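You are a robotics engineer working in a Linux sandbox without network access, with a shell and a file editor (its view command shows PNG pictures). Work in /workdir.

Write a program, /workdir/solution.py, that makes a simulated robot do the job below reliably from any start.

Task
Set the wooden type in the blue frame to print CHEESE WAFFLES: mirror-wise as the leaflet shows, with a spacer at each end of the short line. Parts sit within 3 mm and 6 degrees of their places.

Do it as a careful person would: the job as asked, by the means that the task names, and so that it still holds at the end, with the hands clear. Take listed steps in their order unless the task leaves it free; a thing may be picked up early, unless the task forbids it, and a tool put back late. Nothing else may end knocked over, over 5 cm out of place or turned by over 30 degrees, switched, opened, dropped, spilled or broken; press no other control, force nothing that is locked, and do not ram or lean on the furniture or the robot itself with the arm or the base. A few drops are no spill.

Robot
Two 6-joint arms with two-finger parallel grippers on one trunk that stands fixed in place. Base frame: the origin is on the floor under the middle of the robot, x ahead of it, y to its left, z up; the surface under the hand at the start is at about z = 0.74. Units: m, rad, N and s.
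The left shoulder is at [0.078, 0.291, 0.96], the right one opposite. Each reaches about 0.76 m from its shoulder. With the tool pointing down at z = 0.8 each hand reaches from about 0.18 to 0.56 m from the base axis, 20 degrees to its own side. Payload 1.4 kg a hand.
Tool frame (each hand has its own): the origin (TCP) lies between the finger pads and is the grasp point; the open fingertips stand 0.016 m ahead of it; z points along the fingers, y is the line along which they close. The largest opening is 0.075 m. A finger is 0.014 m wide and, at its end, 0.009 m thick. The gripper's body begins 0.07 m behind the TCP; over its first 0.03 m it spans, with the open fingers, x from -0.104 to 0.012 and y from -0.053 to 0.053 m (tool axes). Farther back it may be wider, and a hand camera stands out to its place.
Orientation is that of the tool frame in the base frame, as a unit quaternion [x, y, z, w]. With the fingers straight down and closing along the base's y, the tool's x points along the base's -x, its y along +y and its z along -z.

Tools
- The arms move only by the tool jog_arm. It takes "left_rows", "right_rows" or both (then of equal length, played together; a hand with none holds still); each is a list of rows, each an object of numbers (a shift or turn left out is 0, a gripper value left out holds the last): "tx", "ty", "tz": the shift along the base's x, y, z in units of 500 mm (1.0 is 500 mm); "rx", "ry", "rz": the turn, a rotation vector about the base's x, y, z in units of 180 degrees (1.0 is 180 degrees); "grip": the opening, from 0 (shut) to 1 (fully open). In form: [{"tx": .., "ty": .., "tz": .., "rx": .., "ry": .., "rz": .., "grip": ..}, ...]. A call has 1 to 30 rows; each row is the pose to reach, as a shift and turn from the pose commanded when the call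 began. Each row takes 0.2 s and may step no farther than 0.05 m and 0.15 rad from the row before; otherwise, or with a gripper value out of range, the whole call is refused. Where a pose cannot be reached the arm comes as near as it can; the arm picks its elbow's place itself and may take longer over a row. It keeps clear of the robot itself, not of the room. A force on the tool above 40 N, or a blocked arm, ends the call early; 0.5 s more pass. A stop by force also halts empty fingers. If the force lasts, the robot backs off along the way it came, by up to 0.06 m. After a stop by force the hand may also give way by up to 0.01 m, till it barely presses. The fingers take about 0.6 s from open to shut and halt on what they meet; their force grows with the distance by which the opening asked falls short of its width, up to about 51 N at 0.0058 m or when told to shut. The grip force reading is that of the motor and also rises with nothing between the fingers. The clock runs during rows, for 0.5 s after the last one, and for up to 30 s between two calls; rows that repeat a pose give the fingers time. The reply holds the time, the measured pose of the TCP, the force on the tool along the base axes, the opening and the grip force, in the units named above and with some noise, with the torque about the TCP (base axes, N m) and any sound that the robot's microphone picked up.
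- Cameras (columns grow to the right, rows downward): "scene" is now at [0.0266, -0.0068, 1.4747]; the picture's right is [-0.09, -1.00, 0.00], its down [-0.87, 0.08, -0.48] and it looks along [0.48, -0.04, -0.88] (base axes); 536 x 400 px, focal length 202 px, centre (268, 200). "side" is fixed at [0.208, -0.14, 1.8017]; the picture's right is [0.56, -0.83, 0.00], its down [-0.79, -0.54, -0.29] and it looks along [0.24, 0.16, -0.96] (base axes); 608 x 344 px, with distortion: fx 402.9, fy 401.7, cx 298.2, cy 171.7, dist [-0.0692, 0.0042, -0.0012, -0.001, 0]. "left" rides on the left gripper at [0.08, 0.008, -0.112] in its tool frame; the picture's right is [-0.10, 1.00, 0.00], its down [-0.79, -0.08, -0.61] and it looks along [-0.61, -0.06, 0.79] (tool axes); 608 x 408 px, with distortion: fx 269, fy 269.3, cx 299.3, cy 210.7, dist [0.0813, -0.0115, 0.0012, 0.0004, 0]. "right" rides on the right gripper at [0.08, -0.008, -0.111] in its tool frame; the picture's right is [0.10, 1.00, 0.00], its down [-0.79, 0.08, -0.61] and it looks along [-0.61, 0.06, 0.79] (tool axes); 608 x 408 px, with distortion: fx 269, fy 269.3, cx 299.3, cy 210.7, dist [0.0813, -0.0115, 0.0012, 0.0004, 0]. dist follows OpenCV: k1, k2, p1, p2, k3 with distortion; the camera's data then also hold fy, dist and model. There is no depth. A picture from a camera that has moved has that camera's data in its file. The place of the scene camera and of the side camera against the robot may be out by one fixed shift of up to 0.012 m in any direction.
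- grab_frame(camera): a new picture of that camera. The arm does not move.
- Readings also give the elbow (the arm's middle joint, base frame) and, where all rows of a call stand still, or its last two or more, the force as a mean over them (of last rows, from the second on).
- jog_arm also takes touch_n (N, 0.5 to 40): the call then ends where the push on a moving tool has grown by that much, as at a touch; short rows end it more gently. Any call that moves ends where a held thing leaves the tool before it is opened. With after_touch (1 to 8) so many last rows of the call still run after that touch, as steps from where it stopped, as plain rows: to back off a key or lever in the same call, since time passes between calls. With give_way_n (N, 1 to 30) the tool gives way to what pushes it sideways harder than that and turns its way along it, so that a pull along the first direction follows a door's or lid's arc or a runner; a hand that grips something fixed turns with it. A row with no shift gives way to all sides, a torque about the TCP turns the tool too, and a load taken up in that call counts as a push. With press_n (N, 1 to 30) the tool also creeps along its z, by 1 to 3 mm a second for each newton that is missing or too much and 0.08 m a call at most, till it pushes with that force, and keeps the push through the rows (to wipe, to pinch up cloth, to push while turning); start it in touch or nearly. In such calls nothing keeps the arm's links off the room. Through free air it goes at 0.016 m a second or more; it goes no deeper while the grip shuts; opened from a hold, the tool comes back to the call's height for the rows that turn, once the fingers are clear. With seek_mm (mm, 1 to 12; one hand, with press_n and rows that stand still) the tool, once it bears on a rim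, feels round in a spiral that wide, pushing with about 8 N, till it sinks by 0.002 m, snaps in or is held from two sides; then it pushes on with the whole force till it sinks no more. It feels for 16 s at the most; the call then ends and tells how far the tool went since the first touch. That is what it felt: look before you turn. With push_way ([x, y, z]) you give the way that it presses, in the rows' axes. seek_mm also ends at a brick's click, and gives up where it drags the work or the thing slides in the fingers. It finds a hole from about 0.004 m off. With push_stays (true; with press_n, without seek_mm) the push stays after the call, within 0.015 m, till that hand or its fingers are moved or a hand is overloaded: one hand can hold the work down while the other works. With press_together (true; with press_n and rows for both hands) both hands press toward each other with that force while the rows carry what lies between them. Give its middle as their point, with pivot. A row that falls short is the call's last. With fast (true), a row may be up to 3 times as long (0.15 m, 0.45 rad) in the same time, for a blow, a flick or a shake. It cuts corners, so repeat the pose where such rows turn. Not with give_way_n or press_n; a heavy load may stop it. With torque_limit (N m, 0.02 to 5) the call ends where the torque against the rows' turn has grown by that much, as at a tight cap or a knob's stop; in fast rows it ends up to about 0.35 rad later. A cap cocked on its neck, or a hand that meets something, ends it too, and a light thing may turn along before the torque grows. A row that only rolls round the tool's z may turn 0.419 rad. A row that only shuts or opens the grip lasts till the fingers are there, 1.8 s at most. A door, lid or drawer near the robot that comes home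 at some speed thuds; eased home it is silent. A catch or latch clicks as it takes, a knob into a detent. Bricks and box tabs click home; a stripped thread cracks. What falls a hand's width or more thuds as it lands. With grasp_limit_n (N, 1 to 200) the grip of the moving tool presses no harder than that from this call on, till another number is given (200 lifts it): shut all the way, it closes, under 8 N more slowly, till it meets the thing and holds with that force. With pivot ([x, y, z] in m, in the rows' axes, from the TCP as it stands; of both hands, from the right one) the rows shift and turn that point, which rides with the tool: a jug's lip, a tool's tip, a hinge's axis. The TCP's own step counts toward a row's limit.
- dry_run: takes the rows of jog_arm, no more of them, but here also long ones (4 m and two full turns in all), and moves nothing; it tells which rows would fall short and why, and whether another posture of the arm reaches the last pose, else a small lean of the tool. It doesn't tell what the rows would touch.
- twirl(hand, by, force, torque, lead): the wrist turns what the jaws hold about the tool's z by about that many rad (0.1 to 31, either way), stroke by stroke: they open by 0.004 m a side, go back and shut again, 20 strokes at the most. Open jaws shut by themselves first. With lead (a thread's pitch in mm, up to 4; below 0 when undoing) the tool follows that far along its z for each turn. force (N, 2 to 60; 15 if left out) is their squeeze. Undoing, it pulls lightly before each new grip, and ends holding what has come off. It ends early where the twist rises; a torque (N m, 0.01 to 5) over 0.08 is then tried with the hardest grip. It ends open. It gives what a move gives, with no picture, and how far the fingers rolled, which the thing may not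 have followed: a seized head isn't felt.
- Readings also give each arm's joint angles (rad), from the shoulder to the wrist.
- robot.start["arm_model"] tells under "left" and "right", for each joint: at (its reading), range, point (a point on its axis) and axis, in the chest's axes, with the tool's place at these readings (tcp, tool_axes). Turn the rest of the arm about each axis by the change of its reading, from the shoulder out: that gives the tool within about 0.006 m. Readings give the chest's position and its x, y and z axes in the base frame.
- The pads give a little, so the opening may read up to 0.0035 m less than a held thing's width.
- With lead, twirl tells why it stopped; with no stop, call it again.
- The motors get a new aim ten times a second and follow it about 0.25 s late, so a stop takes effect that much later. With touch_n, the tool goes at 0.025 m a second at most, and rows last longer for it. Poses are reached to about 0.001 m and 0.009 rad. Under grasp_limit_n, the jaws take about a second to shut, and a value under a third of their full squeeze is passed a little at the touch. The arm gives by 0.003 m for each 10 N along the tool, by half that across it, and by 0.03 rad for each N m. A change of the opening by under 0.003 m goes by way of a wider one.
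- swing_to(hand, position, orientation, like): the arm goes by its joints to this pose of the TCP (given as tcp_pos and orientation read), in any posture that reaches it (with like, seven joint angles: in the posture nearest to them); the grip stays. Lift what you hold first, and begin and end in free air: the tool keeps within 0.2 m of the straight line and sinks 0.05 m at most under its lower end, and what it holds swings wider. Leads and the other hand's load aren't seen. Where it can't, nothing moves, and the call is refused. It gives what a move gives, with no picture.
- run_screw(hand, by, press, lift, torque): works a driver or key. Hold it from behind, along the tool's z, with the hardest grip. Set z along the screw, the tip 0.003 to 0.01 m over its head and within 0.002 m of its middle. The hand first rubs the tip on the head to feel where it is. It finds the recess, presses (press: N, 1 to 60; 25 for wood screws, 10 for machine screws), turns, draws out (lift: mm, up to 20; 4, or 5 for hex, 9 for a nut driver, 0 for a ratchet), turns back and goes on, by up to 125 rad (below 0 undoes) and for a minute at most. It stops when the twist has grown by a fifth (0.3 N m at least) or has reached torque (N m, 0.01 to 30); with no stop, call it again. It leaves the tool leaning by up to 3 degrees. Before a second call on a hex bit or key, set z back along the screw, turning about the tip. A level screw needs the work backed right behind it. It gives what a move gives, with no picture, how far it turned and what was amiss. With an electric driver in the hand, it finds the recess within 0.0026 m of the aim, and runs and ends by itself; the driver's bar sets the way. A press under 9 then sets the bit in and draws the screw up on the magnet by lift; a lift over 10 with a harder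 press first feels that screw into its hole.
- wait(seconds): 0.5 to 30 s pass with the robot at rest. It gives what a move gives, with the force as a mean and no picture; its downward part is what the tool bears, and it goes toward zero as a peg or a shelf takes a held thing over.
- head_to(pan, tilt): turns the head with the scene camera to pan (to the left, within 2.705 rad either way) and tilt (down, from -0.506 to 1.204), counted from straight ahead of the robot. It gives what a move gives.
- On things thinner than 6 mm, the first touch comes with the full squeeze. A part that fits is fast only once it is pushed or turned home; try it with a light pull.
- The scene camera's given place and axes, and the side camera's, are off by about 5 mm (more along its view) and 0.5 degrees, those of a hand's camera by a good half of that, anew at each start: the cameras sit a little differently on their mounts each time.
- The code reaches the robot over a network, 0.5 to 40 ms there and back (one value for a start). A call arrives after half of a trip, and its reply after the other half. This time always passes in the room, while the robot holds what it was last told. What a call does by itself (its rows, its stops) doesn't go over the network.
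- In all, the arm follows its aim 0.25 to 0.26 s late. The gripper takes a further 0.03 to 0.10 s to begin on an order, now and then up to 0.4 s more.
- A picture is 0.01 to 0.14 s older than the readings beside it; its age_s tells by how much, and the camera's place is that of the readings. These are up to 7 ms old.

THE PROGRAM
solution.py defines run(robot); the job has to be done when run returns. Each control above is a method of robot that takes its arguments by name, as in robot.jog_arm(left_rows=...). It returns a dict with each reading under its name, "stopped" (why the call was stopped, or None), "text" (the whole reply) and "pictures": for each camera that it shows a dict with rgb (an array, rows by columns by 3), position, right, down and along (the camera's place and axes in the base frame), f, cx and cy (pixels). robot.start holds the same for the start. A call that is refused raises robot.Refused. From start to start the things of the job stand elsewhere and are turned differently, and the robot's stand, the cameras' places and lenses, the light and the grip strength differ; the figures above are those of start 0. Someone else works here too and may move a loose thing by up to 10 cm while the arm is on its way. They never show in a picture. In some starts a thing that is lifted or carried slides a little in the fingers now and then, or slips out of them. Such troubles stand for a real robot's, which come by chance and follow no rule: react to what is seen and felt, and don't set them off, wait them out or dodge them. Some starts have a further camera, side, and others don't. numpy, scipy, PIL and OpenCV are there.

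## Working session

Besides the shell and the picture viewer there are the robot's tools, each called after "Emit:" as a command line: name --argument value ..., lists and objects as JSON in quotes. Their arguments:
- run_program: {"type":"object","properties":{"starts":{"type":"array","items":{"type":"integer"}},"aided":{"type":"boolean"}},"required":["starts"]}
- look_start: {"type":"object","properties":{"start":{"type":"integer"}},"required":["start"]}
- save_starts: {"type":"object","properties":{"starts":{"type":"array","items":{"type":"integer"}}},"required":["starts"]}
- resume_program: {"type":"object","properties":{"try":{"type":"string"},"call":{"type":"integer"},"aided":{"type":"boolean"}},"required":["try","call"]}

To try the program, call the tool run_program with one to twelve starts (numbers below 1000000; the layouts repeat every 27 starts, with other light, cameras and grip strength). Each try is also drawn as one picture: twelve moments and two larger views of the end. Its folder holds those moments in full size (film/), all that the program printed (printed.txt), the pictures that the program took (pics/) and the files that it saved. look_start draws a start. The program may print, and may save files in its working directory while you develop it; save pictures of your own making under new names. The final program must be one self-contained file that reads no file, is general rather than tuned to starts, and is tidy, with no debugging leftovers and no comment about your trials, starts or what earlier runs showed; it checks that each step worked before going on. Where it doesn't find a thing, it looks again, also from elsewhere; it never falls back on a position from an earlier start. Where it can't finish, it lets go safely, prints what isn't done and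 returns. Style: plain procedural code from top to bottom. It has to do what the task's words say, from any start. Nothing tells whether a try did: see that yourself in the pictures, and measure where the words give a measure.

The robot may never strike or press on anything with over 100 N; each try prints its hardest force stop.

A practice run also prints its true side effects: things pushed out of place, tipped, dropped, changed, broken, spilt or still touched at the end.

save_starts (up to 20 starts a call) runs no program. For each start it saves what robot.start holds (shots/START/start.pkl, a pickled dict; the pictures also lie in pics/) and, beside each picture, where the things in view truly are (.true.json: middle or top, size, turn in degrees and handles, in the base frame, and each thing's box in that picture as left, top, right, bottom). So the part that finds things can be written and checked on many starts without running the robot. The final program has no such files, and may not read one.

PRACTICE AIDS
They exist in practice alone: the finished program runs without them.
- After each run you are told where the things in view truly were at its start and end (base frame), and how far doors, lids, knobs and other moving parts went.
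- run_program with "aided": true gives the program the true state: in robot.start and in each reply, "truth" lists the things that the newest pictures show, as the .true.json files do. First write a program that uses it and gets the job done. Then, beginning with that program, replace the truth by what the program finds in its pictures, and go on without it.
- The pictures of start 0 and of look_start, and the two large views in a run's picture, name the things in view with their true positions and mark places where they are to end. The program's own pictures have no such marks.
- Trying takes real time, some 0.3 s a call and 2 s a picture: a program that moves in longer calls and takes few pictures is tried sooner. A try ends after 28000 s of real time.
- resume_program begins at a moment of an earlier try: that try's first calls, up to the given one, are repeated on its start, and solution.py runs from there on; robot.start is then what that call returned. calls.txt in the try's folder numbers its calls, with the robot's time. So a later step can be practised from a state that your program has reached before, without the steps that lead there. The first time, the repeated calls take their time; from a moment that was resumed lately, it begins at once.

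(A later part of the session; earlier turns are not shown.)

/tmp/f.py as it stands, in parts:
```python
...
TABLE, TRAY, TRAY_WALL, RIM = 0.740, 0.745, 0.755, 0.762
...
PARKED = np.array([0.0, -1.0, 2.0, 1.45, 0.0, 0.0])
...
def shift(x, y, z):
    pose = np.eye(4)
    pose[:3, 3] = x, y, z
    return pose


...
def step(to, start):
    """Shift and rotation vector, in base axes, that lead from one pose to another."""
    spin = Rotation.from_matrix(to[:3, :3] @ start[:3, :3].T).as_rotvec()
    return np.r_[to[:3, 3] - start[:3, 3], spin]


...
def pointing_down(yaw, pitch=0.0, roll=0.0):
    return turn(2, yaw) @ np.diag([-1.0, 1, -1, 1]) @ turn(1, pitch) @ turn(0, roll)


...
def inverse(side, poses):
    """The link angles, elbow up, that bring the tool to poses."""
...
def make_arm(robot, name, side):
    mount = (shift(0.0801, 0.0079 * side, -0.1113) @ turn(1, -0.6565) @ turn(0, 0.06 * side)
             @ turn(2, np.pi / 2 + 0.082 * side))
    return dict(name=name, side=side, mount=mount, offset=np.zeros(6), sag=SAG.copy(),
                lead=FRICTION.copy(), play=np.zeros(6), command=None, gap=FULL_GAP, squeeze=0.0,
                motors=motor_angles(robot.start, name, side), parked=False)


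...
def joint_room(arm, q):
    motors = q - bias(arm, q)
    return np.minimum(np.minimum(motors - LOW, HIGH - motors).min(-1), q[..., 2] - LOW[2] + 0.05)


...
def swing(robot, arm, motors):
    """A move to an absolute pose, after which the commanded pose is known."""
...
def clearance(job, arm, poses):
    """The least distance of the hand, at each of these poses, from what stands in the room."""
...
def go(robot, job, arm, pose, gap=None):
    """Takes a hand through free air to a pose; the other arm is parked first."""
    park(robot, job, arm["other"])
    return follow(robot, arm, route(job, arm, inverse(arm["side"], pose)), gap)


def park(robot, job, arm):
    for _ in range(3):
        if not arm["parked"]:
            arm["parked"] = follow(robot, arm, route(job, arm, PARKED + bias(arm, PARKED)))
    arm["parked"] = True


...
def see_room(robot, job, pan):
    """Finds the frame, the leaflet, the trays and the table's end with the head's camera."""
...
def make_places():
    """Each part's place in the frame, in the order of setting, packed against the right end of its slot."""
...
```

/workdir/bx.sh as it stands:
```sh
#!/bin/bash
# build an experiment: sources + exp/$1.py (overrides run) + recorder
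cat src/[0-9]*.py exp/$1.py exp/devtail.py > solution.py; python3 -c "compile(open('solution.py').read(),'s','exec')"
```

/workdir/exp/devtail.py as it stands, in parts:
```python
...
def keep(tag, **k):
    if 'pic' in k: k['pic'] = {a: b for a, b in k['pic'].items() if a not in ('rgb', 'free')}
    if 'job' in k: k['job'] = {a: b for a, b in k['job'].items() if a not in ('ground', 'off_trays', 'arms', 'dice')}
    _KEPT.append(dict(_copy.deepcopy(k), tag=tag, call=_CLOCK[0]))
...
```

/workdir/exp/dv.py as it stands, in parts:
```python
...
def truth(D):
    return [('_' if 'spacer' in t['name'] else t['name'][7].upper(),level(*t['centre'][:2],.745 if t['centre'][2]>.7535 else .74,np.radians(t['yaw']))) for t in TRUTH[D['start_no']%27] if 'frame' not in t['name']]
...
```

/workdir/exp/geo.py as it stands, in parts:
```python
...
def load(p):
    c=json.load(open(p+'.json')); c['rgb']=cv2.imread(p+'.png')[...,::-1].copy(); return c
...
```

View /workdir/view/a.png

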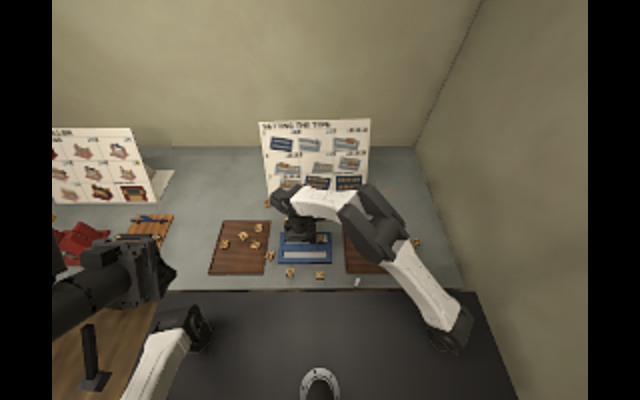

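```bash
cd /workdir; python3 - <<'EOF'
import pickle,numpy as np
T=pickle.load(open('exp/truth.pkl','rb'))
for L in range(27):
    for t in T[L]:
        if t['centre'][0]<.245 and abs(t['centre'][1])<.36: print(L,t['name'],np.round(t['centre'],3),round(t['yaw']))
K=pickle.load(open('exp/dry.pkl','rb'))
import collections,re
print(collections.Counter(re.sub(r'[-\d.]+','#',k[1]) for k in K).most_common(8))
EOF
cd exp; python3 z29.py
```

```text
2 letter s block [ 0.226 -0.19   0.752] -37
2 letter f block [ 0.221 -0.039  0.752] 123
2 letter s block [ 0.219 -0.257  0.752] -43
2 metal spacer [ 0.244 -0.137  0.75 ] 15
5 letter e block [ 0.217 -0.256  0.752] -97
5 letter w block [0.212 0.205 0.752] 10
8 letter f block [ 0.229 -0.071  0.752] -171
16 metal spacer [ 0.224 -0.309  0.75 ] -73
17 letter e block [ 0.242 -0.175  0.752] 140
18 letter f block [ 0.238 -0.002  0.752] 178
18 metal spacer [ 0.215 -0.124  0.75 ] 64
25 letter h block [ 0.219 -0.227  0.752] 169
25 letter l block [ 0.22  -0.082  0.752] -155
25 letter e block [ 0.238 -0.033  0.752] -74
25 metal spacer [ 0.228 -0.273  0.75 ] -39
[('every row is in reach', 1353), ("right hand would fall short: row # (row #: the arm would meet the robot's body; short by # m and # rad; no clear posture reaches the last pose from here; it does with the tool turned by [#, #, #] rad about the base axes)", 395), ("right hand would fall short: row # (row #: the arm would meet the robot's body; short by # m and # rad; no clear posture reaches the last pose from here)", 37), ("right hand would fall short: row # (row #: the arm would meet the robot's body; short by # m and # rad; another posture of the arm reaches the last pose)", 13), ('right hand would fall short: row # (row #: joint # at its end (# is at the shoulder); short by # m and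 # rad; another posture of the arm reaches the last pose)', 1), ('right hand would fall short: row # (row #: joint # at its end (# is at the shoulder); short by # m and # rad; no clear posture reaches the last pose from here)', 1)]
1010 25
old
   mid [(-12, 29, 878), (-6, 19, 803), (0, 4, 705), (6, 0, 573), (12, 0, 423)]
   side [(-12, 47, 890), (-6, 6, 737), (0, 1, 552), (6, 0, 436), (12, 0, 332)]
   real bad [-22. -16. -15. -15. -15. -14. -14. -13. -10.  -9.  -5.  -5.  -5.  -4.  -3.  -2.  -2.  -2.  -2.  -2.  -0.   0.   1.   1.   1.] 
   real ok [-19. -14. -13. -10.  -4.]
(0.18, 0.155, 0.87)
   mid [(-12, 29, 950), (-6, 20, 865), (0, 12, 773), (6, 4, 645), (12, 0, 498)]
   side [(-12, 116, 1172), (-6, 54, 1097), (0, 16, 992), (6, 0, 874), (12, 0, 754)]
   real bad [-16. -15. -15. -15. -14. -14. -13. -10.  -9.  -5.  -3.  -2.  -2.  -0.   1.   1.   1.   1.   1.   5.   6.   6.   6.   7.   7.] 
   real ok [-19. -14. -12.  -5.   0.]
(0.18, 0.155, 0.83)
   mid [(-12, 21, 937), (-6, 17, 857), (0, 11, 767), (6, 4, 641), (12, 0, 498)]
   side [(-12, 30, 1161), (-6, 9, 1068), (0, 1, 957), (6, 0, 857), (12, 0, 751)]
   real bad [-20. -15. -15. -15. -14. -14. -13. -10.  -9.  -5.  -3.  -2.  -2.  -0.   1.   1.   1.   1.   1.   5.   6.   6.   6.   7.   7.] 
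   real ok [-19. -14. -12.  -5.   0.]
(0.18, 0.155, 0.7)
   mid [(-12, 21, 937), (-6, 17, 856), (0, 11, 766), (6, 4, 641), (12, 0, 498)]
   side [(-12, 30, 1161), (-6, 9, 1068), (0, 1, 957), (6, 0, 857), (12, 0, 751)]
   real bad [-20. -15. -15. -15. -14. -14. -13. -10.  -9.  -5.  -3.  -2.  -2.  -0.   1.   1.   1.   1.   1.   5.   6.   6.   6.   7.   7.] 
   real ok [-19. -14. -12.  -5.   0.]
(0.17, 0.155, 0.7)
   mid [(-12, 34, 1025), (-6, 27, 953), (0, 17, 871), (6, 12, 794), (12, 0, 684)]
   side [(-12, 38, 1188), (-6, 9, 1110), (0, 1, 999), (6, 0, 879), (12, 0, 773)]
   real bad [-10.  -5.  -5.  -5.  -4.  -4.  -3.  -2.   0.   1.   5.   5.   5.   6.   7.   8.   8.   8.   8.   8.  10.  10.  11.  11.  11.] 
   real ok [-9. -4. -3.  3.  9.]
```

```bash
cd /workdir; cat > exp/x24.py <<'EOF'

def run(robot):
    arms = [make_arm(robot, "left", 1), make_arm(robot, "right", -1)]
    job = dict(arms=arms, parts=[], places=make_places(), failed=[], dice=np.random.default_rng(0))
    for arm, other in zip(arms, arms[::-1]):
        swing(robot, arm, PARKED)
        arm.update(parked=True, other=other)
    see_room(robot, job, 0)
    job["frame"] = shift(5, 5, RIM)
    arm = arms[1]
    go(robot, job, arm, shift(0.33, -0.12, 0.86) @ pointing_down(0.3), 0.045)
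    rng = np.random.default_rng(int(abs(robot.start["left_tcp_pos"][0]) * 1e4)); n = 0
    while n < 1200:
        T = shift(rng.uniform(0.2, 0.26), rng.uniform(-0.3, 0.22), rng.uniform(0.762, 0.84)) @ pointing_down(rng.uniform(-np.pi, np.pi), rng.uniform(-0.93, 0.3), rng.uniform(-0.33, 0.33))
        if joint_room(arm, inverse(-1, T)) < 0.05 or not -0.02 < clearance(job, arm, T[None])[0] < 0.04: continue
        row = dict(zip(("tx", "ty", "tz", "rx", "ry", "rz"), (step(T, arm["command"]) / (0.5, 0.5, 0.5, np.pi, np.pi, np.pi)).tolist()))
        r = robot.dry_run(right_rows=[row]); n += 1
        keep("dry", T=T, text=r["text"])
    for arm in arms: park(robot, job, arm)
EOF
./bx.sh x24
```

```text
(no output)
```

Emit:
run_program --starts '[18,45]' --aided true

```text
start 18: the program ran to its end; ended at 49 s after 1206 calls; force stops 0; side effects: none; picture: runs/025_start18/film.png
truly, at the start (base frame, m): type frame middle [0.338, 0.05, 0.751], turned -90.0 degrees; letter c block middle [0.437, 0.014, 0.752], turned 161.0 degrees; letter h block middle [0.273, -0.349, 0.752], turned -28.0 degrees; letter e block middle [0.504, 0.137, 0.752], turned 60.0 degrees; letter e block middle [0.442, 0.123, 0.752], turned 162.0 degrees; letter s block middle [0.496, -0.083, 0.752], turned -154.0 degrees; letter e block middle [0.343, 0.23, 0.757], turned -23.0 degrees; letter w block middle [0.533, 0.216, 0.752], turned -76.0 degrees; letter a block middle [0.245, 0.099, 0.752], turned -94.0 degrees; letter f block middle [0.238, -0.002, 0.752], turned 178.0 degrees; letter f block middle [0.38, 0.28, 0.757], turned 136.0 degrees; letter l block middle [0.492, -0.146, 0.752], turned -104.0 degrees; letter e block middle [0.308, 0.174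, 0.752], turned 70.0 degrees; letter s block middle [0.355, -0.357, 0.752], turned 16.0 degrees; metal spacer middle [0.215, -0.124, 0.75], turned 64.0 degrees; metal spacer middle [0.367, 0.422, 0.75], turned -175.0 degrees
truly, at the end (base frame, m): type frame middle [0.338, 0.05, 0.751], turned -90.0 degrees; letter c block middle [0.437, 0.014, 0.752], turned 161.0 degrees; letter h block middle [0.273, -0.349, 0.752], turned -28.0 degrees; letter e block middle [0.504, 0.137, 0.752], turned 60.0 degrees; letter e block middle [0.442, 0.123, 0.752], turned 162.0 degrees; letter s block middle [0.496, -0.083, 0.752], turned -154.0 degrees; letter e block middle [0.343, 0.23, 0.757], turned -23.0 degrees; letter w block middle [0.533, 0.216, 0.752], turned -76.0 degrees; letter a block middle [0.245, 0.099, 0.752], turned -94.0 degrees; letter f block middle [0.238, -0.002, 0.752], turned 178.0 degrees; letter f block middle [0.38, 0.28, 0.757], turned 136.0 degrees; letter l block middle [0.492, -0.146, 0.752], turned -104.0 degrees; letter e block middle [0.308, 0.174, 0.752], turned 70.0 degrees; letter s block middle [0.355, -0.357, 0.752], turned 16.0 degrees; metal spacer middle [0.215, -0.124, 0.75], turned 64.0 degrees; metal spacer middle [0.367, 0.422, 0.75], turned -175.0 degrees

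start 45: the program ran to its end; ended at 35 s after 1206 calls; force stops 0; side effects: none; picture: runs/025_start45/film.png
truly, at the start (base frame, m): type frame middle [0.338, 0.05, 0.751], turned -90.0 degrees; letter c block middle [0.437, 0.014, 0.752], turned 161.0 degrees; letter h block middle [0.273, -0.349, 0.752], turned -28.0 degrees; letter e block middle [0.504, 0.137, 0.752], turned 60.0 degrees; letter e block middle [0.442, 0.122, 0.752], turned 162.0 degrees; letter s block middle [0.496, -0.083, 0.752], turned -154.0 degrees; letter e block middle [0.343, 0.23, 0.757], turned -23.0 degrees; letter w block middle [0.533, 0.215, 0.752], turned -76.0 degrees; letter a block middle [0.245, 0.099, 0.752], turned -94.0 degrees; letter f block middle [0.238, -0.003, 0.752], turned 178.0 degrees; letter f block middle [0.38, 0.28, 0.757], turned 136.0 degrees; letter l block middle [0.492, -0.146, 0.752], turned -104.0 degrees; letter e block middle [0.308, 0.174, 0.752], turned 70.0 degrees; letter s block middle [0.355, -0.357, 0.752], turned 16.0 degrees; metal spacer middle [0.215, -0.124, 0.75], turned 64.0 degrees; metal spacer middle [0.367, 0.421, 0.75], turned -175.0 degrees
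truly, at the end (base frame, m): type frame middle [0.338, 0.05, 0.751], turned -90.0 degrees; letter c block middle [0.437, 0.014, 0.752], turned 161.0 degrees; letter h block middle [0.273, -0.349, 0.752], turned -28.0 degrees; letter e block middle [0.504, 0.137, 0.752], turned 60.0 degrees; letter e block middle [0.442, 0.122, 0.752], turned 162.0 degrees; letter s block middle [0.496, -0.083, 0.752], turned -154.0 degrees; letter e block middle [0.343, 0.23, 0.757], turned -23.0 degrees; letter w block middle [0.533, 0.215, 0.752], turned -76.0 degrees; letter a block middle [0.245, 0.099, 0.752], turned -94.0 degrees; letter f block middle [0.238, -0.003, 0.752], turned 178.0 degrees; letter f block middle [0.38, 0.28, 0.757], turned 136.0 degrees; letter l block middle [0.492, -0.146, 0.752], turned -104.0 degrees; letter e block middle [0.308, 0.174, 0.752], turned 70.0 degrees; letter s block middle [0.355, -0.357, 0.752], turned 16.0 degrees; metal spacer middle [0.215, -0.124, 0.75], turned 64.0 degrees; metal spacer middle [0.367, 0.421, 0.75], turned -175.0 degrees
```

```bash
cd /workdir; ls; ls runs | tail -30; wc -l src/*; cp -r src src_023 2>/dev/null; ls -d src_*
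```

```text
build.py
bx.sh
exp
pics
runs
shots
solution.py
src
src_016
src_017
src_018
src_019
src_020
start0
view
020_start246
020_start248
020_start250
020_start252
020_start254
020_start256
020_start257
020_start258
020_start259
020_start260
021_start14
021_start41
022_start16
022_start43
023_start261
023_start263
023_start264
023_start266
023_start268
023_start272
023_start282
023_start285
023_start286
023_start287
023_start313
023_start340
024_start264
024_start285
025_start18
025_start45
  107 src/10_head.py
  171 src/20_arm.py
   80 src/30_room.py
  125 src/40_pic.py
  196 src/50_frame.py
  293 src/60_parts.py
   67 src/70_survey.py
  205 src/75_plan.py
  409 src/80_handle.py
   24 src/90_run.py
 1677 total
src_016
src_017
src_018
src_019
src_020
src_023
```

```bash
cd /workdir; cat src/10_head.py src/20_arm.py src/30_room.py
```

```text
"""Sets wooden type in the blue frame so that it prints CHEESE WAFFLES.

Poses are 4x4 matrices in the base frame. A part's axes: x across its width, y to
the head of its letter, z up, with the origin in the middle of its underside. The
frame's axes: x along the slots, y to the head of the page, origin on its top face.
"""
import functools
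import itertools

import cv2
import numpy as np
from scipy.optimize import least_squares
from scipy.spatial.transform import Rotation

# The lines in the leaflet's order. Each is set from right to left; '_' is a spacer.
LINES = (("_CHEESE_", 0.027), ("WAFFLES", -0.027))

# Heights of the table, a tray's floor and wall and the frame's top, and the sizes of things (m).
TABLE, TRAY, TRAY_WALL, RIM = 0.740, 0.745, 0.755, 0.762
FRAME_HALF, SLOT_HALF, SLOT_DEPTH = (0.0942, 0.058), (0.0783, 0.0145), 0.010
BLOCK, SPACER, RELIEF = (0.022, 0.028, 0.022), (0.011, 0.028, 0.020), 0.0014
LEAFLET_HALF = 0.21

# An arm's build, and for each joint its range, give and friction (rad) and its stiffness (N m / rad).
UPPER, FORE, BEND, WRIST, HAND, OFFSET = 0.264, 0.252, 0.2415, 0.074, 0.166, 0.044
LOW = np.array([-2.5, -1.53, 0.45, -1.53, -1.53, -2.059])
HIGH = np.array([2.5, 2.05, 3.05, 1.53, 1.53, 2.059])
PARKED = np.array([0.0, -1.0, 2.0, 1.45, 0.0, 0.0])
BACKLASH = np.array([3.0, 1.5, 0.4, 1.2, 2.3, 1.3]) * 1e-3
FRICTION = np.array([[-7, -28, -17, -15, -16, -16], [7, 25, 14, 10, 15, 16]]) * 1e-3
SAG = np.array([0, 8, -16, 28, 0, 0]) * 1e-3
STIFFNESS = np.array([80, 80, 80, 10, 10, 10])
FULL_GAP, TIP = 0.075, 0.016
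STILL = [(0, 0, 0, 0, 0, 0)]


# ---------------------------------------------------------------- geometry

def shift(x, y, z):
    pose = np.eye(4)
    pose[:3, 3] = x, y, z
    return pose


def turn(axis, angle):
    pose = np.eye(4)
    i, j = (axis + 1) % 3, (axis + 2) % 3
    pose[i, i] = pose[j, j] = np.cos(angle)
    pose[j, i], pose[i, j] = np.sin(angle), -np.sin(angle)
    return pose


def twist(six):
    pose = shift(*six[:3])
    pose[:3, :3] = cv2.Rodrigues(np.array(six[3:], float))[0]
    return pose


def untwist(pose):
    return np.r_[pose[:3, 3], Rotation.from_matrix(pose[:3, :3]).as_rotvec()]


def inv(pose):
    return np.linalg.inv(pose)


def apply(pose, points):
    return np.asarray(points, float) @ pose[:3, :3].T + pose[:3, 3]


def step(to, start):
    """Shift and rotation vector, in base axes, that lead from one pose to another."""
    spin = Rotation.from_matrix(to[:3, :3] @ start[:3, :3].T).as_rotvec()
    return np.r_[to[:3, 3] - start[:3, 3], spin]


def blend(start, to, share):
    change = step(to, start) * share
    pose = twist(np.r_[0, 0, 0, change[3:]]) @ start
    pose[:3, 3] = start[:3, 3] + change[:3]
    return pose


def heading(pose):
    return np.arctan2(pose[1, 0], pose[0, 0])


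def level(x, y, z, yaw):
    return shift(x, y, z) @ turn(2, yaw)


def levelled(pose, z):
    return level(*pose[:2, 3], z, heading(pose))


def apart(a, b):
    return np.linalg.norm(a[:2, 3] - b[:2, 3])


def outside(pose, half, points):
    """How far points lie outside a level rectangle; below zero inside it."""
    return (np.abs(apply(inv(pose), points)[..., :2]) - half).max(-1)


def pointing_down(yaw, pitch=0.0, roll=0.0):
    return turn(2, yaw) @ np.diag([-1.0, 1, -1, 1]) @ turn(1, pitch) @ turn(0, roll)


# ---------------------------------------------------------------- the arms

def forward(side, q):
    """The tool's pose at these link angles; side is 1 for the left arm and -1 for the right."""
    return (shift(0.06, 0.3 * side, 0.96) @ turn(2, q[0]) @ shift(0.02, 0, 0) @ turn(1, q[1])
            @ shift(0, 0, UPPER) @ turn(1, q[2] - BEND) @ shift(0, 0, FORE) @ turn(1, q[3] + BEND)
            @ shift(0, 0, WRIST) @ turn(0, q[4]) @ shift(0, 0, HAND) @ turn(2, q[5])
            @ shift(OFFSET, 0, 0))


def inverse(side, poses):
    """The link angles, elbow up, that bring the tool to poses."""
    x, z = poses[..., :3, 0], poses[..., :3, 2]
    wrist = poses[..., :3, 3] - OFFSET * x - HAND * z - (0.06, 0.3 * side, 0.96)
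    slew = np.arctan2(wrist[..., 1], wrist[..., 0])
    c, s = np.cos(slew), np.sin(slew)
    lean = np.arcsin(np.clip(s * z[..., 0] - c * z[..., 1], -1, 1))
    dip = np.arctan2(c * z[..., 0] + s * z[..., 1], z[..., 2]) % (2 * np.pi)
    out = np.hypot(wrist[..., 0], wrist[..., 1]) - 0.02 - WRIST * np.sin(dip)
    up = wrist[..., 2] - WRIST * np.cos(dip)
    elbow = np.arccos(np.clip((out**2 + up**2 - UPPER**2 - FORE**2) / (2 * UPPER * FORE), -1, 1))
    shoulder = np.arctan2(out, up) - np.arctan2(FORE * np.sin(elbow), UPPER + FORE * np.cos(elbow))
    along, across = c * x[..., 0] + s * x[..., 1], c * x[..., 1] - s * x[..., 0]
    roll = np.arctan2(
        np.sin(lean) * (along * np.sin(dip) + x[..., 2] * np.cos(dip)) + across * np.cos(lean),
        along * np.cos(dip) - x[..., 2] * np.sin(dip))
    return np.stack([slew, shoulder, elbow + BEND, dip - shoulder - elbow - BEND, lean, roll], -1)


def motor_angles(reply, name, side):
    a = reply[name + "_joint angles"]
    return np.array([-side * a[0], a[1], a[3], a[4], -side * (a[5] - np.pi / 2), -side * a[6]])


def make_arm(robot, name, side):
    mount = (shift(0.0801, 0.0079 * side, -0.1113) @ turn(1, -0.6565) @ turn(0, 0.06 * side)
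             @ turn(2, np.pi / 2 + 0.082 * side))
    return dict(name=name, side=side, mount=mount, offset=np.zeros(6), sag=SAG.copy(),
                lead=FRICTION.copy(), play=np.zeros(6), command=None, gap=FULL_GAP, squeeze=0.0,
                motors=motor_angles(robot.start, name, side), parked=False)


def bias(arm, q):
    """How far the links stand from their motors' readings: fixed offsets, and sag under weight."""
    upper = q[..., 1]
    fore = upper + q[..., 2] - BEND
    dip = upper + q[..., 2] + q[..., 3]
    load = [0 * dip, np.sin(upper), np.sin(fore), np.sin(dip), np.sin(q[..., 4]) * np.cos(dip), 0 * dip]
    return arm["offset"] + arm["sag"] * np.stack(load, -1)


def links(arm):
    return arm["motors"] + arm["play"] + bias(arm, arm["motors"])


def tool_pose(arm):
    return forward(arm["side"], links(arm))


def joint_room(arm, q):
    motors = q - bias(arm, q)
    return np.minimum(np.minimum(motors - LOW, HIGH - motors).min(-1), q[..., 2] - LOW[2] + 0.05)


def take_readings(arm, reply):
    motors = motor_angles(reply, arm["name"], arm["side"])
    arm["play"] = np.clip(arm["play"] - (motors - arm["motors"]), -BACKLASH, BACKLASH)
    arm.update(motors=motors, gap=reply[arm["name"] + "_finger_gap"], squeeze=reply[arm["name"] + "_grasp_force"])


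def jog(robot, arm, changes, gap=None, **options):
    """Plays rows, given as shifts and turns from the commanded pose; False if they were stopped or fell short."""
    scaled = np.array(changes) / (0.5, 0.5, 0.5, np.pi, np.pi, np.pi)
    rows = [dict(zip(("tx", "ty", "tz", "rx", "ry", "rz"), row)) for row in scaled.tolist()]
    if gap is not None:
        rows = [dict(row, grip=min(1.0, gap / FULL_GAP)) for row in rows]
    try:
        reply = robot.jog_arm(**{arm["name"] + "_rows": rows}, **options)
    except robot.Refused:
        return False
    take_readings(arm, reply)
    note("SHORT", *[v for k, v in reply.items() if "out of reach" in k]) if any("out of reach" in k for k in reply) else 0
    return not (reply["stopped"] or any("out of reach" in key for key in reply))


def swing(robot, arm, motors):
    """A move to an absolute pose, after which the commanded pose is known."""
    pose = forward(arm["side"], np.clip(motors, LOW + 0.02, HIGH - 0.02))
    quaternion = Rotation.from_matrix(pose[:3, :3]).as_quat()
    try:
        reply = robot.swing_to(hand=arm["name"], position=pose[:3, 3].tolist(), orientation=quaternion.tolist())
    except robot.Refused:
        arm["command"] = forward(arm["side"], arm["motors"])
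        return
    take_readings(arm, reply)
    arm["command"] = forward(arm["side"], arm["motors"]) if reply["stopped"] else pose


def regain(robot, arm):
    """After a move that was cut short: rise into free air and take both arms in hand again."""
    lift = np.clip(RIM + 0.075 - tool_pose(arm)[2, 3], 0, 0.07)
    jog(robot, arm, [(0, 0, lift * k / 4, 0, 0, 0) for k in (1, 2, 3, 4, 4)])
    for each in (arm["other"], arm):
        swing(robot, each, each["motors"])
    jog(robot, arm, STILL)


def follow(robot, arm, path, gap=None, touching=False):
    """Runs through link angles, one set a row. Each motor is led ahead by its joint's friction
    and backlash; the lead is learnt from where the free moves come to rest."""
    side, start = arm["side"], links(arm)
    path = np.array(path)
    still = np.abs(path - start).max(0) < 0.0012
    way, poses = np.sign(path[-1] - start), []
    for before, q in zip(np.r_[[start], path], path):
        way = np.where(np.abs(q - before) > 3e-4, np.sign(q - before), way)
        moving = q - bias(arm, q) + way * BACKLASH + np.where(way > 0, arm["lead"][1], arm["lead"][0])
        aim = np.clip(np.where(still, arm["motors"] + arm["lead"].mean(0), moving), LOW + 0.004, HIGH - 0.004)
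        poses.append(forward(side, aim))
    poses.append(poses[-1])
    arm["parked"], done = False, True
    for first in range(0, len(poses), 30):
        batch = poses[first:first + 30]
        strides = np.array([step(b, a) for a, b in zip([arm["command"]] + batch, batch)])
        fast = (np.linalg.norm(strides.reshape(-1, 2, 3), axis=2) > (0.048, 0.145)).any()
        done = jog(robot, arm, [step(pose, arm["command"]) for pose in batch], gap, fast=bool(fast))
        arm["command"] = batch[-1]
        if not done:
            break
    if not done or (np.abs(step(forward(side, path[-1]), tool_pose(arm))) > (0.035,) * 3 + (0.15,) * 3).any():
        regain(robot, arm)
        return False
    if not touching and path[-1, 1] > PARKED[1] + 0.3 and np.abs(aim - arm["motors"]).max() < 0.07:
        for j in np.flatnonzero((path[-1] - path[max(0, len(path) - 6)]) * way > 0.008):
            lead = arm["lead"][int(way[j] > 0)]
            lead[j] += 0.4 * np.clip(aim[j] - arm["motors"][j] - lead[j], -0.02, 0.02)
    return True


def eased(rows):
    return (1 - np.cos(np.pi * np.arange(1, rows + 1) / rows)) / 2


def straight(arm, start, to, pace=0.015):
    """Link angles along a straight line of the tool."""
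    change = step(to, start)
    rows = int(max(np.linalg.norm(change[:3]) / pace, np.linalg.norm(change[3:]) / (4.5 * pace))) + 2
    return list(inverse(arm["side"], np.array([blend(start, to, share) for share in eased(rows)])))


def go_straight(robot, arm, to, gap=None, touching=False, pace=0.015):
    return follow(robot, arm, straight(arm, tool_pose(arm), to, pace), gap, touching)


def relax(robot, arm):
    """Takes back the aim to where the arm stands, so that it neither presses nor creeps."""
    return follow(robot, arm, [links(arm)], touching=True)


def pushing(arm, pose, force):
    """The aim at which the soft arm, when something holds it at a pose, pushes there with a force."""
    side, q = arm["side"], inverse(arm["side"], pose)
    tips = np.array([apply(forward(side, q + nudge), (0, 0, TIP)) for nudge in np.eye(7, 6, -1) * 1e-5])
    return forward(side, q + (tips[1:] - tips[0]) / 1e-5 @ force / STIFFNESS)


def set_gap(robot, arm, gap):
    if not jog(robot, arm, STILL, gap):
        regain(robot, arm)


# ---------------------------------------------------------------- keeping clear

# Balls (x, y, z, radius) in the tool frame that enclose the camera, the gripper's body and the wrist.
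HAND_BALLS = np.array(
    [(0.085, y, -0.122, 0.028) for y in (-0.012, 0.012)] + [(0.04, 0, -0.13, 0.03)]
    + [(x, y, -0.087, 0.02) for x in (-0.087, -0.046, -0.005) for y in (-0.045, 0, 0.045)]
    + [(-0.044, 0, z, 0.042) for z in (-0.13, -0.18, -0.24)] + [(-0.03, 0, -0.045, 0.025)])


def clearance(job, arm, poses):
    """The least distance of the hand, at each of these poses, from what stands in the room."""
    at = HAND_BALLS[:, :3] @ np.swapaxes(poses[..., :3, :3], -1, -2) + poses[..., None, :3, 3]
    x, y, z = np.moveaxis(at, -1, 0)
    behind, along, _ = np.moveaxis(apply(inv(job["leaflet"]), at), -1, 0)
    leaflet = np.maximum.reduce([0.34 * (z - TABLE) - 0.94 * behind, np.abs(along) - LEAFLET_HALF - 0.02,
                                 z - TABLE - 0.32])
    plate = np.maximum.reduce([x - np.interp(np.abs(y), (0.15, 0.25), (0.18, 0.155)), np.abs(y) - 0.42, z - 0.91])
    plate -= 0.012 * (HAND_BALLS[:, 3] > 0.04)
    other_hand = np.maximum.reduce([x - 0.24, y * arm["side"] + 0.22, 1.03 - z])
    roller = np.maximum(job["left"] - y, z - TABLE - 0.08)
    gaps = [z - TRAY - 0.005, y - job["wall"], leaflet, plate, other_hand, roller, job["left"] + 0.14 - y]
    low = z.min() < RIM + 0.06
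    for pose, reach in standing(job) if low else ():
        gaps.append(np.maximum(np.hypot(x - pose[0, 3], y - pose[1, 3]) - reach, z - RIM - 0.013))
    return (np.minimum.reduce(gaps) - HAND_BALLS[:, 3]).min(-1)


def standing(job):
    """What stands on the table, as upright cylinders."""
    halves = [(job["frame"] @ shift(x, 0, 0), 0.075) for x in (-0.045, 0.045)]
    return halves + [(part["pose"], 0.02) for part in job["parts"]]


def allowed(job, arm, poses, margin=0.006, room=0.05):
    q = inverse(arm["side"], poses)
    return (joint_room(arm, q) > room) & (clearance(job, arm, poses) > margin)


def sweep(arm, start, to):
    """A joint-space path that is raised wherever the tool would dip under its two ends."""
    side = arm["side"]
    first, last = forward(side, start), forward(side, to)
    rows = int(max(np.linalg.norm(step(last, first)[:3]) / 0.04, np.abs(to - start).max() / 0.16)) + 3
    path = []
    for share in eased(rows):
        q = start + (to - start) * share
        dip = min(first[2, 3], last[2, 3]) - forward(side, q)[2, 3]
        raised = inverse(side, shift(0, 0, max(dip, 0)) @ forward(side, q))
        path.append(raised if joint_room(arm, raised) > 0.02 else q)
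    return path


def route(job, arm, to):
    """The most direct path through free air to these link angles."""
    start, routes = links(arm), []
    middle = (start + to) / 2
    drawn_in = [np.r_[q[0], -0.05, 1.6, 1.35, 0, q[5]] for q in (start, middle, to)]
    for stops in ([], drawn_in[1:2], drawn_in[::2]):
        ends = [start] + stops + [to]
        path = [q for a, b in zip(ends, ends[1:]) for q in sweep(arm, a, b)]
        poses = np.array([forward(arm["side"], q) for q in [start] + path])
        gaps = clearance(job, arm, poses)
        worst = min(gaps.min() - min(gaps[0], gaps[-1], 0.015),
                    poses[:, 2, 3].min() - min(poses[0, 2, 3], poses[-1, 2, 3]))
        routes.append((min(worst + 0.005, 0), -len(routes), path))
    return max(routes)[2]


def go(robot, job, arm, pose, gap=None):
    """Takes a hand through free air to a pose; the other arm is parked first."""
    park(robot, job, arm["other"])
    return follow(robot, arm, route(job, arm, inverse(arm["side"], pose)), gap)


def park(robot, job, arm):
    for _ in range(3):
        if not arm["parked"]:
            arm["parked"] = follow(robot, arm, route(job, arm, PARKED + bias(arm, PARKED)))
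    arm["parked"] = True
```

```bash
cd /workdir; cat src/75_plan.py
```

```text
# ---------------------------------------------------------------- planning

GRIP_HEIGHT, CARRY, SPARE_GAP, SQUEEZE = 0.013, RIM + 0.035, 0.013, 40
LEAN, ASIDE = 0.28, 0.012
# Points (x, z in the tool frame) along a finger's lower outline, which widens in steps toward its root.
UNDERSIDE = ((0.007, TIP), (0, TIP), (-0.007, TIP), (-0.02, 0.004), (-0.033, 0.004), (-0.05, -0.014))
PAD = np.concatenate([np.linspace(FINGER[i], FINGER[j], 40) * (1, 0, 1) for i, j in ((2, 1), (3, 5))])


def make_places():
    """Each part's place in the frame, in the order of setting, packed against the right end of its slot."""
    places = []
    for text, y in LINES:
        edge = SLOT_HALF[0]
        for index, kind in enumerate(text):
            width = SHAPES[kind]["size"][0]
            places.append(dict(kind=kind, pose=shift(edge - width / 2, y, -SLOT_DEPTH), line=text, index=index,
                               last=index == len(text) - 1, filled=False,
                               name=f"{'spacer' if kind == '_' else kind} (place {index + 1} of {text.strip('_')})"))
            edge -= width
    return places


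def make_grip(kind, quarter, pitch, yaw=0.0, roll=0.0, short=0.0, beside=False):
    """A way to hold a part: the tool's pose in the part's axes, the width held, and how awkward it is.
    With a neighbour beside its place, the fingers are drawn away from the part's right face; at the
    end of the arm's reach they stop short of its middle."""
    size, axis, flat = SHAPES[kind]["size"], 1 - quarter % 2, pitch < -0.6
    facing = turn(2, quarter * np.pi / 2 + yaw)
    tool = facing @ pointing_down(0, pitch, roll)
    closing = np.abs(tool[:3, 1])
    skew, opening = np.arctan2(closing[1 - axis], closing[axis]), closing @ (*size[:2], 0.012) + SPARE_GAP
    lowest, highest = 0.005 + closing[2] * (opening / 2 + 0.003), size[2] - 0.007 - closing[2] * size[axis] / 2
    height = np.median([lowest, highest, GRIP_HEIGHT - 0.004 * flat])
    pad = apply(tool, PAD)
    lift = height - pad[:, 2].min()
    pad = pad[pad[:, 2] + lift < BLOCK[2] + 0.001]
    middle = (pad.min(0) + pad.max(0)) / 2 + short * facing[:3, 0]
    shy = max(pad[:, 0].max() - middle[0] + 0.0018 - size[0] / 2, 0) * beside
    tool = shift(-middle[0] - shy, -middle[1], lift) @ tool
    hover = shift(0, 0, 0.05 if flat else 0.055 + 0.03 * max(-pitch - 0.3, 0)) @ tool @ shift(0, 0, -0.015 * flat)
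    cost = (abs(pitch) * (0.7 if pitch < 0 else 1) + 2 * skew + 4 * skew**2 + 3.5 * abs(roll) + 60 * shy
            + 300 * max(lowest - highest, 0) + short * (100 + 600 * skew) + 0.1 * (quarter % 2))
    return dict(tool=tool, hover=hover, width=size[axis], axis=axis, flat=flat, opening=opening, cost=cost,
                leeway=0.004 if kind == "_" else 0.007)


@functools.lru_cache(None)
def fetching_grips(kind):
    """The grips with which a part can be taken from an awkward place to a better one."""
    yaws = np.arange(-4, 5) * 0.175
    stances = list(itertools.product(range(4), (0.3, 0, -0.2, -0.4, -0.55, -0.68, -0.78, -0.86, -0.93), yaws,
                                     (0, -0.16, 0.16, -0.32, 0.32)))
    stances += itertools.product(range(4), (-0.86, -0.93), yaws, (0,), (0.005, 0.01, 0.015))
    return [make_grip(kind, *stance) for stance in stances]


def squared(held, axis):
    """A part's pose in the tool's axes once the pads have turned it square to them and centred it."""
    across = held[:3, axis] * np.sign(held[1, axis])
    spin = np.cross(across, (0, 1, 0)) / np.sinc(np.arccos(min(across[1], 1)) / np.pi)
    centre = apply(held, (0, 0, GRIP_HEIGHT + 0.004))
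    return shift(*centre * (1, 0, 1)) @ twist(np.r_[0, 0, 0, spin]) @ shift(*-centre) @ held


def strain(job, arm, poses):
    """What it costs to bring the tool to poses: infinite out of reach, and rising near the joints' limits,
    with a stretched elbow, near obstacles, and where an attempt has failed."""
    q, cost = inverse(arm["side"], poses), np.full(poses.shape[:-2], np.inf)
    room = joint_room(arm, q)
    reached = room > 0.03
    if reached.any():
        gap = clearance(job, arm, poses[reached])
        cost[reached] = (3 * np.maximum(0.25 - room[reached], 0)
                         + np.interp(q[reached][:, 2], (0.5, 0.75, 1), (3, 0.5, 0))
                         + np.interp(gap, (-0.012, 0, 0.012), (4, 0.7, 0), left=np.inf))
    for side, pose in job["failed"]:
        near = np.linalg.norm(poses[..., :3, 3] - pose[:3, 3], axis=-1) < 0.025
        alike = (poses[..., :3, :3] * pose[:3, :3]).sum((-1, -2)) > 1 + 2 * np.cos(0.25)
        cost += near * (0.15 + (0.2 + 0.5 * alike) * (side == arm["side"]))
    return cost


def crowding(job, poses, opening, own):
    """What it costs to lower the open fingers near other parts, the frame, the leaflet or a tray's wall."""
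    outline = [(x, side * (opening / 2 + y), z) for side in (-1, 1) for y in (0, 0.009) for x, z in UNDERSIDE]
    points = np.array(outline) @ np.swapaxes(poses[..., :3, :3], -1, -2) + poses[..., None, :3, 3]
    boxes = [(job["frame"], FRAME_HALF, RIM), (job["leaflet"] @ shift(0.08, 0, 0), (0.07, LEAFLET_HALF), RIM + 0.2)]
    boxes += [(part["pose"], np.array(SHAPES[part["kind"]]["size"][:2]) / 2, part["pose"][2, 3] + BLOCK[2])
              for part in job["parts"] if part is not own]
    gaps = [np.maximum(outside(pose, half, points), points[..., 2] - top) for pose, half, top in boxes]
    gaps += [np.maximum(np.abs(outside(*tray, points) + 0.002) - 0.007, points[..., 2] - TRAY_WALL)
             for tray in job["trays"]]
    return 250 * np.maximum(0.004 - np.min(gaps, (0, -1)), 0)


def grip_cost(job, arm, grip, poses, own):
    """What it costs to pick up or put down a part that stands at these poses."""
    tools = poses @ grip["tool"]
    cost = np.maximum(strain(job, arm, tools), strain(job, arm, poses @ grip["hover"]))
    if np.isfinite(cost).any():
        cost[np.isfinite(cost)] += crowding(job, tools[np.isfinite(cost)], grip["opening"], own)
    return cost


def leaning(frame, place, wall, x, y, z, lean):
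    """A part's pose over its place, leaning toward one wall of the slot. Its lowest edge lies x from
    its place along the slot, y beyond that wall and z above the rim."""
    return (frame @ place["pose"] @ shift(x, wall * (SLOT_HALF[1] + y), SLOT_DEPTH + z)
            @ turn(0, -wall * lean) @ shift(0, -wall * BLOCK[1] / 2, 0))


def entry_cost(job, arm, place, tool):
    """What it costs to set a part that is held in this way, and the wall toward which it had better lean."""
    costs = [(strain(job, arm, np.array([leaning(job["frame"], place, wall, 0, 0, z, lean) @ tool for z, lean in
                                         ((0.035, LEAN), (-0.004, LEAN), (-0.007, 0), (0.01, 0))])).max(), wall)
             for wall in (1, -1)]
    return min(costs)


def setting_grips(job, place):
    """The arms and grips with which a part can be set in a place, each with its cost. Fingers whose wide
    side dips over the neighbour may graze it."""
    ways = []
    for arm, quarter, pitch in itertools.product(job["arms"], (0, 2), (-0.42, -0.28, -0.14, 0, 0.15, 0.3)):
        grip = make_grip(place["kind"], quarter, pitch, beside=place["index"] > 0)
        grazing = place["index"] > 0 and pitch > 0 and grip["tool"][0, 0] < 0
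        ways.append((grip["cost"] + 1.5 * (entry_cost(job, arm, place, grip["tool"])[0] + grazing), arm, grip))
    return [way for way in ways if np.isfinite(way[0])]


def ways_round(kind):
    return (0, np.pi) if kind in EITHER_WAY else (0,)


def free_spots(job, own):
    """Level places on the table or in a tray, well away from rims and from everything that stands there."""
    spots = job["frame"][:3, 3] + plane(np.arange(-0.07, 0.15, 0.015), np.arange(-0.36, 0.36, 0.015), 0).reshape(-1, 3)
    margins = [outside(job["frame"], FRAME_HALF, spots) - 0.005, -apply(inv(job["leaflet"]), spots)[:, 0] - 0.02]
    margins += [np.abs(outside(*tray, spots)) - 0.008 for tray in job["trays"]]
    margins += [np.linalg.norm(spots[:, :2] - part["pose"][:2, 3], axis=1) - 0.024
                for part in job["parts"] if part is not own]
    margin = np.min(margins, 0)
    spots = [(*spot[:2], floor_under(job, spot)) for spot in spots[margin > 0.022]]
    return spots, 40 * np.maximum(0.036 - margin[margin > 0.022], 0)


def stopovers(job, place, own):
    """Poses on free spots, each with the cost of taking a part from there to its place."""
    spots, tightness = free_spots(job, own)
    yaws = np.radians(np.arange(0, 360, 15))
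    poses = np.array([level(*spot, yaw) for spot in spots for yaw in yaws]).reshape(-1, 4, 4)
    onward = np.full(len(poses), np.inf)
    for (cost, arm, grip), yaw in itertools.product(sorted(setting_grips(job, place), key=lambda way: way[0])[:5],
                                                    ways_round(place["kind"])):
        onward = np.minimum(onward, cost + grip_cost(job, arm, grip, poses @ turn(2, yaw), own))
    return poses, onward + np.repeat(tightness, len(yaws))


def carrying(held, gap):
    """The grip in which a part is being held."""
    return dict(tool=inv(held), hover=shift(0, 0, 0.05) @ inv(held), opening=gap + SPARE_GAP)


def best_stopover(job, arm, grip, own, origin, poses, onward):
    """The best pose in which to put down a part that is held in this way, and its cost. Where none can be
    reached, it is the pose from which the part came."""
    poses, onward = np.r_[[origin], poses], np.r_[30, np.minimum(onward, 20)]
    cost = grip_cost(job, arm, grip, poses, own) + onward + np.linalg.norm((poses - origin)[:, :3, 3], axis=1)
    return cost.min(), poses[cost.argmin()]


def fetching_plans(job, place, part):
    """Ways to take a part to a stopover, from which a new grip gets it to its place."""
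    grips, plans = fetching_grips(place["kind"]), []
    poses, onward = stopovers(job, place, part)
    tools = part["pose"] @ np.array([grip["tool"] for grip in grips])
    for arm in job["arms"]:
        least = strain(job, arm, tools) + [grip["cost"] for grip in grips]
        costs = {i: grips[i]["cost"] + grip_cost(job, arm, grips[i], part["pose"][None], part)[0]
                 for i in np.argsort(least)[:60] if np.isfinite(least[i])}
        for i in sorted(costs, key=costs.get)[:4]:
            carried = carrying(squared(inv(grips[i]["tool"]), grips[i]["axis"]), grips[i]["width"])
            rest = best_stopover(job, arm, carried, part, part["pose"], poses, onward)[0]
            plans.append(dict(cost=0.8 + costs[i] + rest,
                              arm=arm, grip=grips[i], part=part, pose=part["pose"], direct=False))
    return plans


def choose(job, place):
    """The cheapest way to get a fitting part to a place: at once, or by a stopover and a new grip."""
    def total(plan):
        return plan["cost"] + plan["part"]["doubt"]

    parts, plans = [part for part in job["parts"] if part["kind"] == place["kind"]], []
    for (cost, arm, grip), part, yaw in itertools.product(setting_grips(job, place), parts, ways_round(place["kind"])):
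        pose = part["pose"] @ turn(2, yaw)
        plans.append(dict(cost=cost + grip_cost(job, arm, grip, pose[None], part)[0],
                          arm=arm, grip=grip, part=part, pose=pose, direct=True))
    for part in sorted(parts, key=lambda part: part["doubt"]):
        if min(map(total, plans), default=np.inf) > 1 + part["doubt"]:
            plans += fetching_plans(job, place, part)
    return min([plan for plan in plans if np.isfinite(plan["cost"])], key=total, default=None)
```

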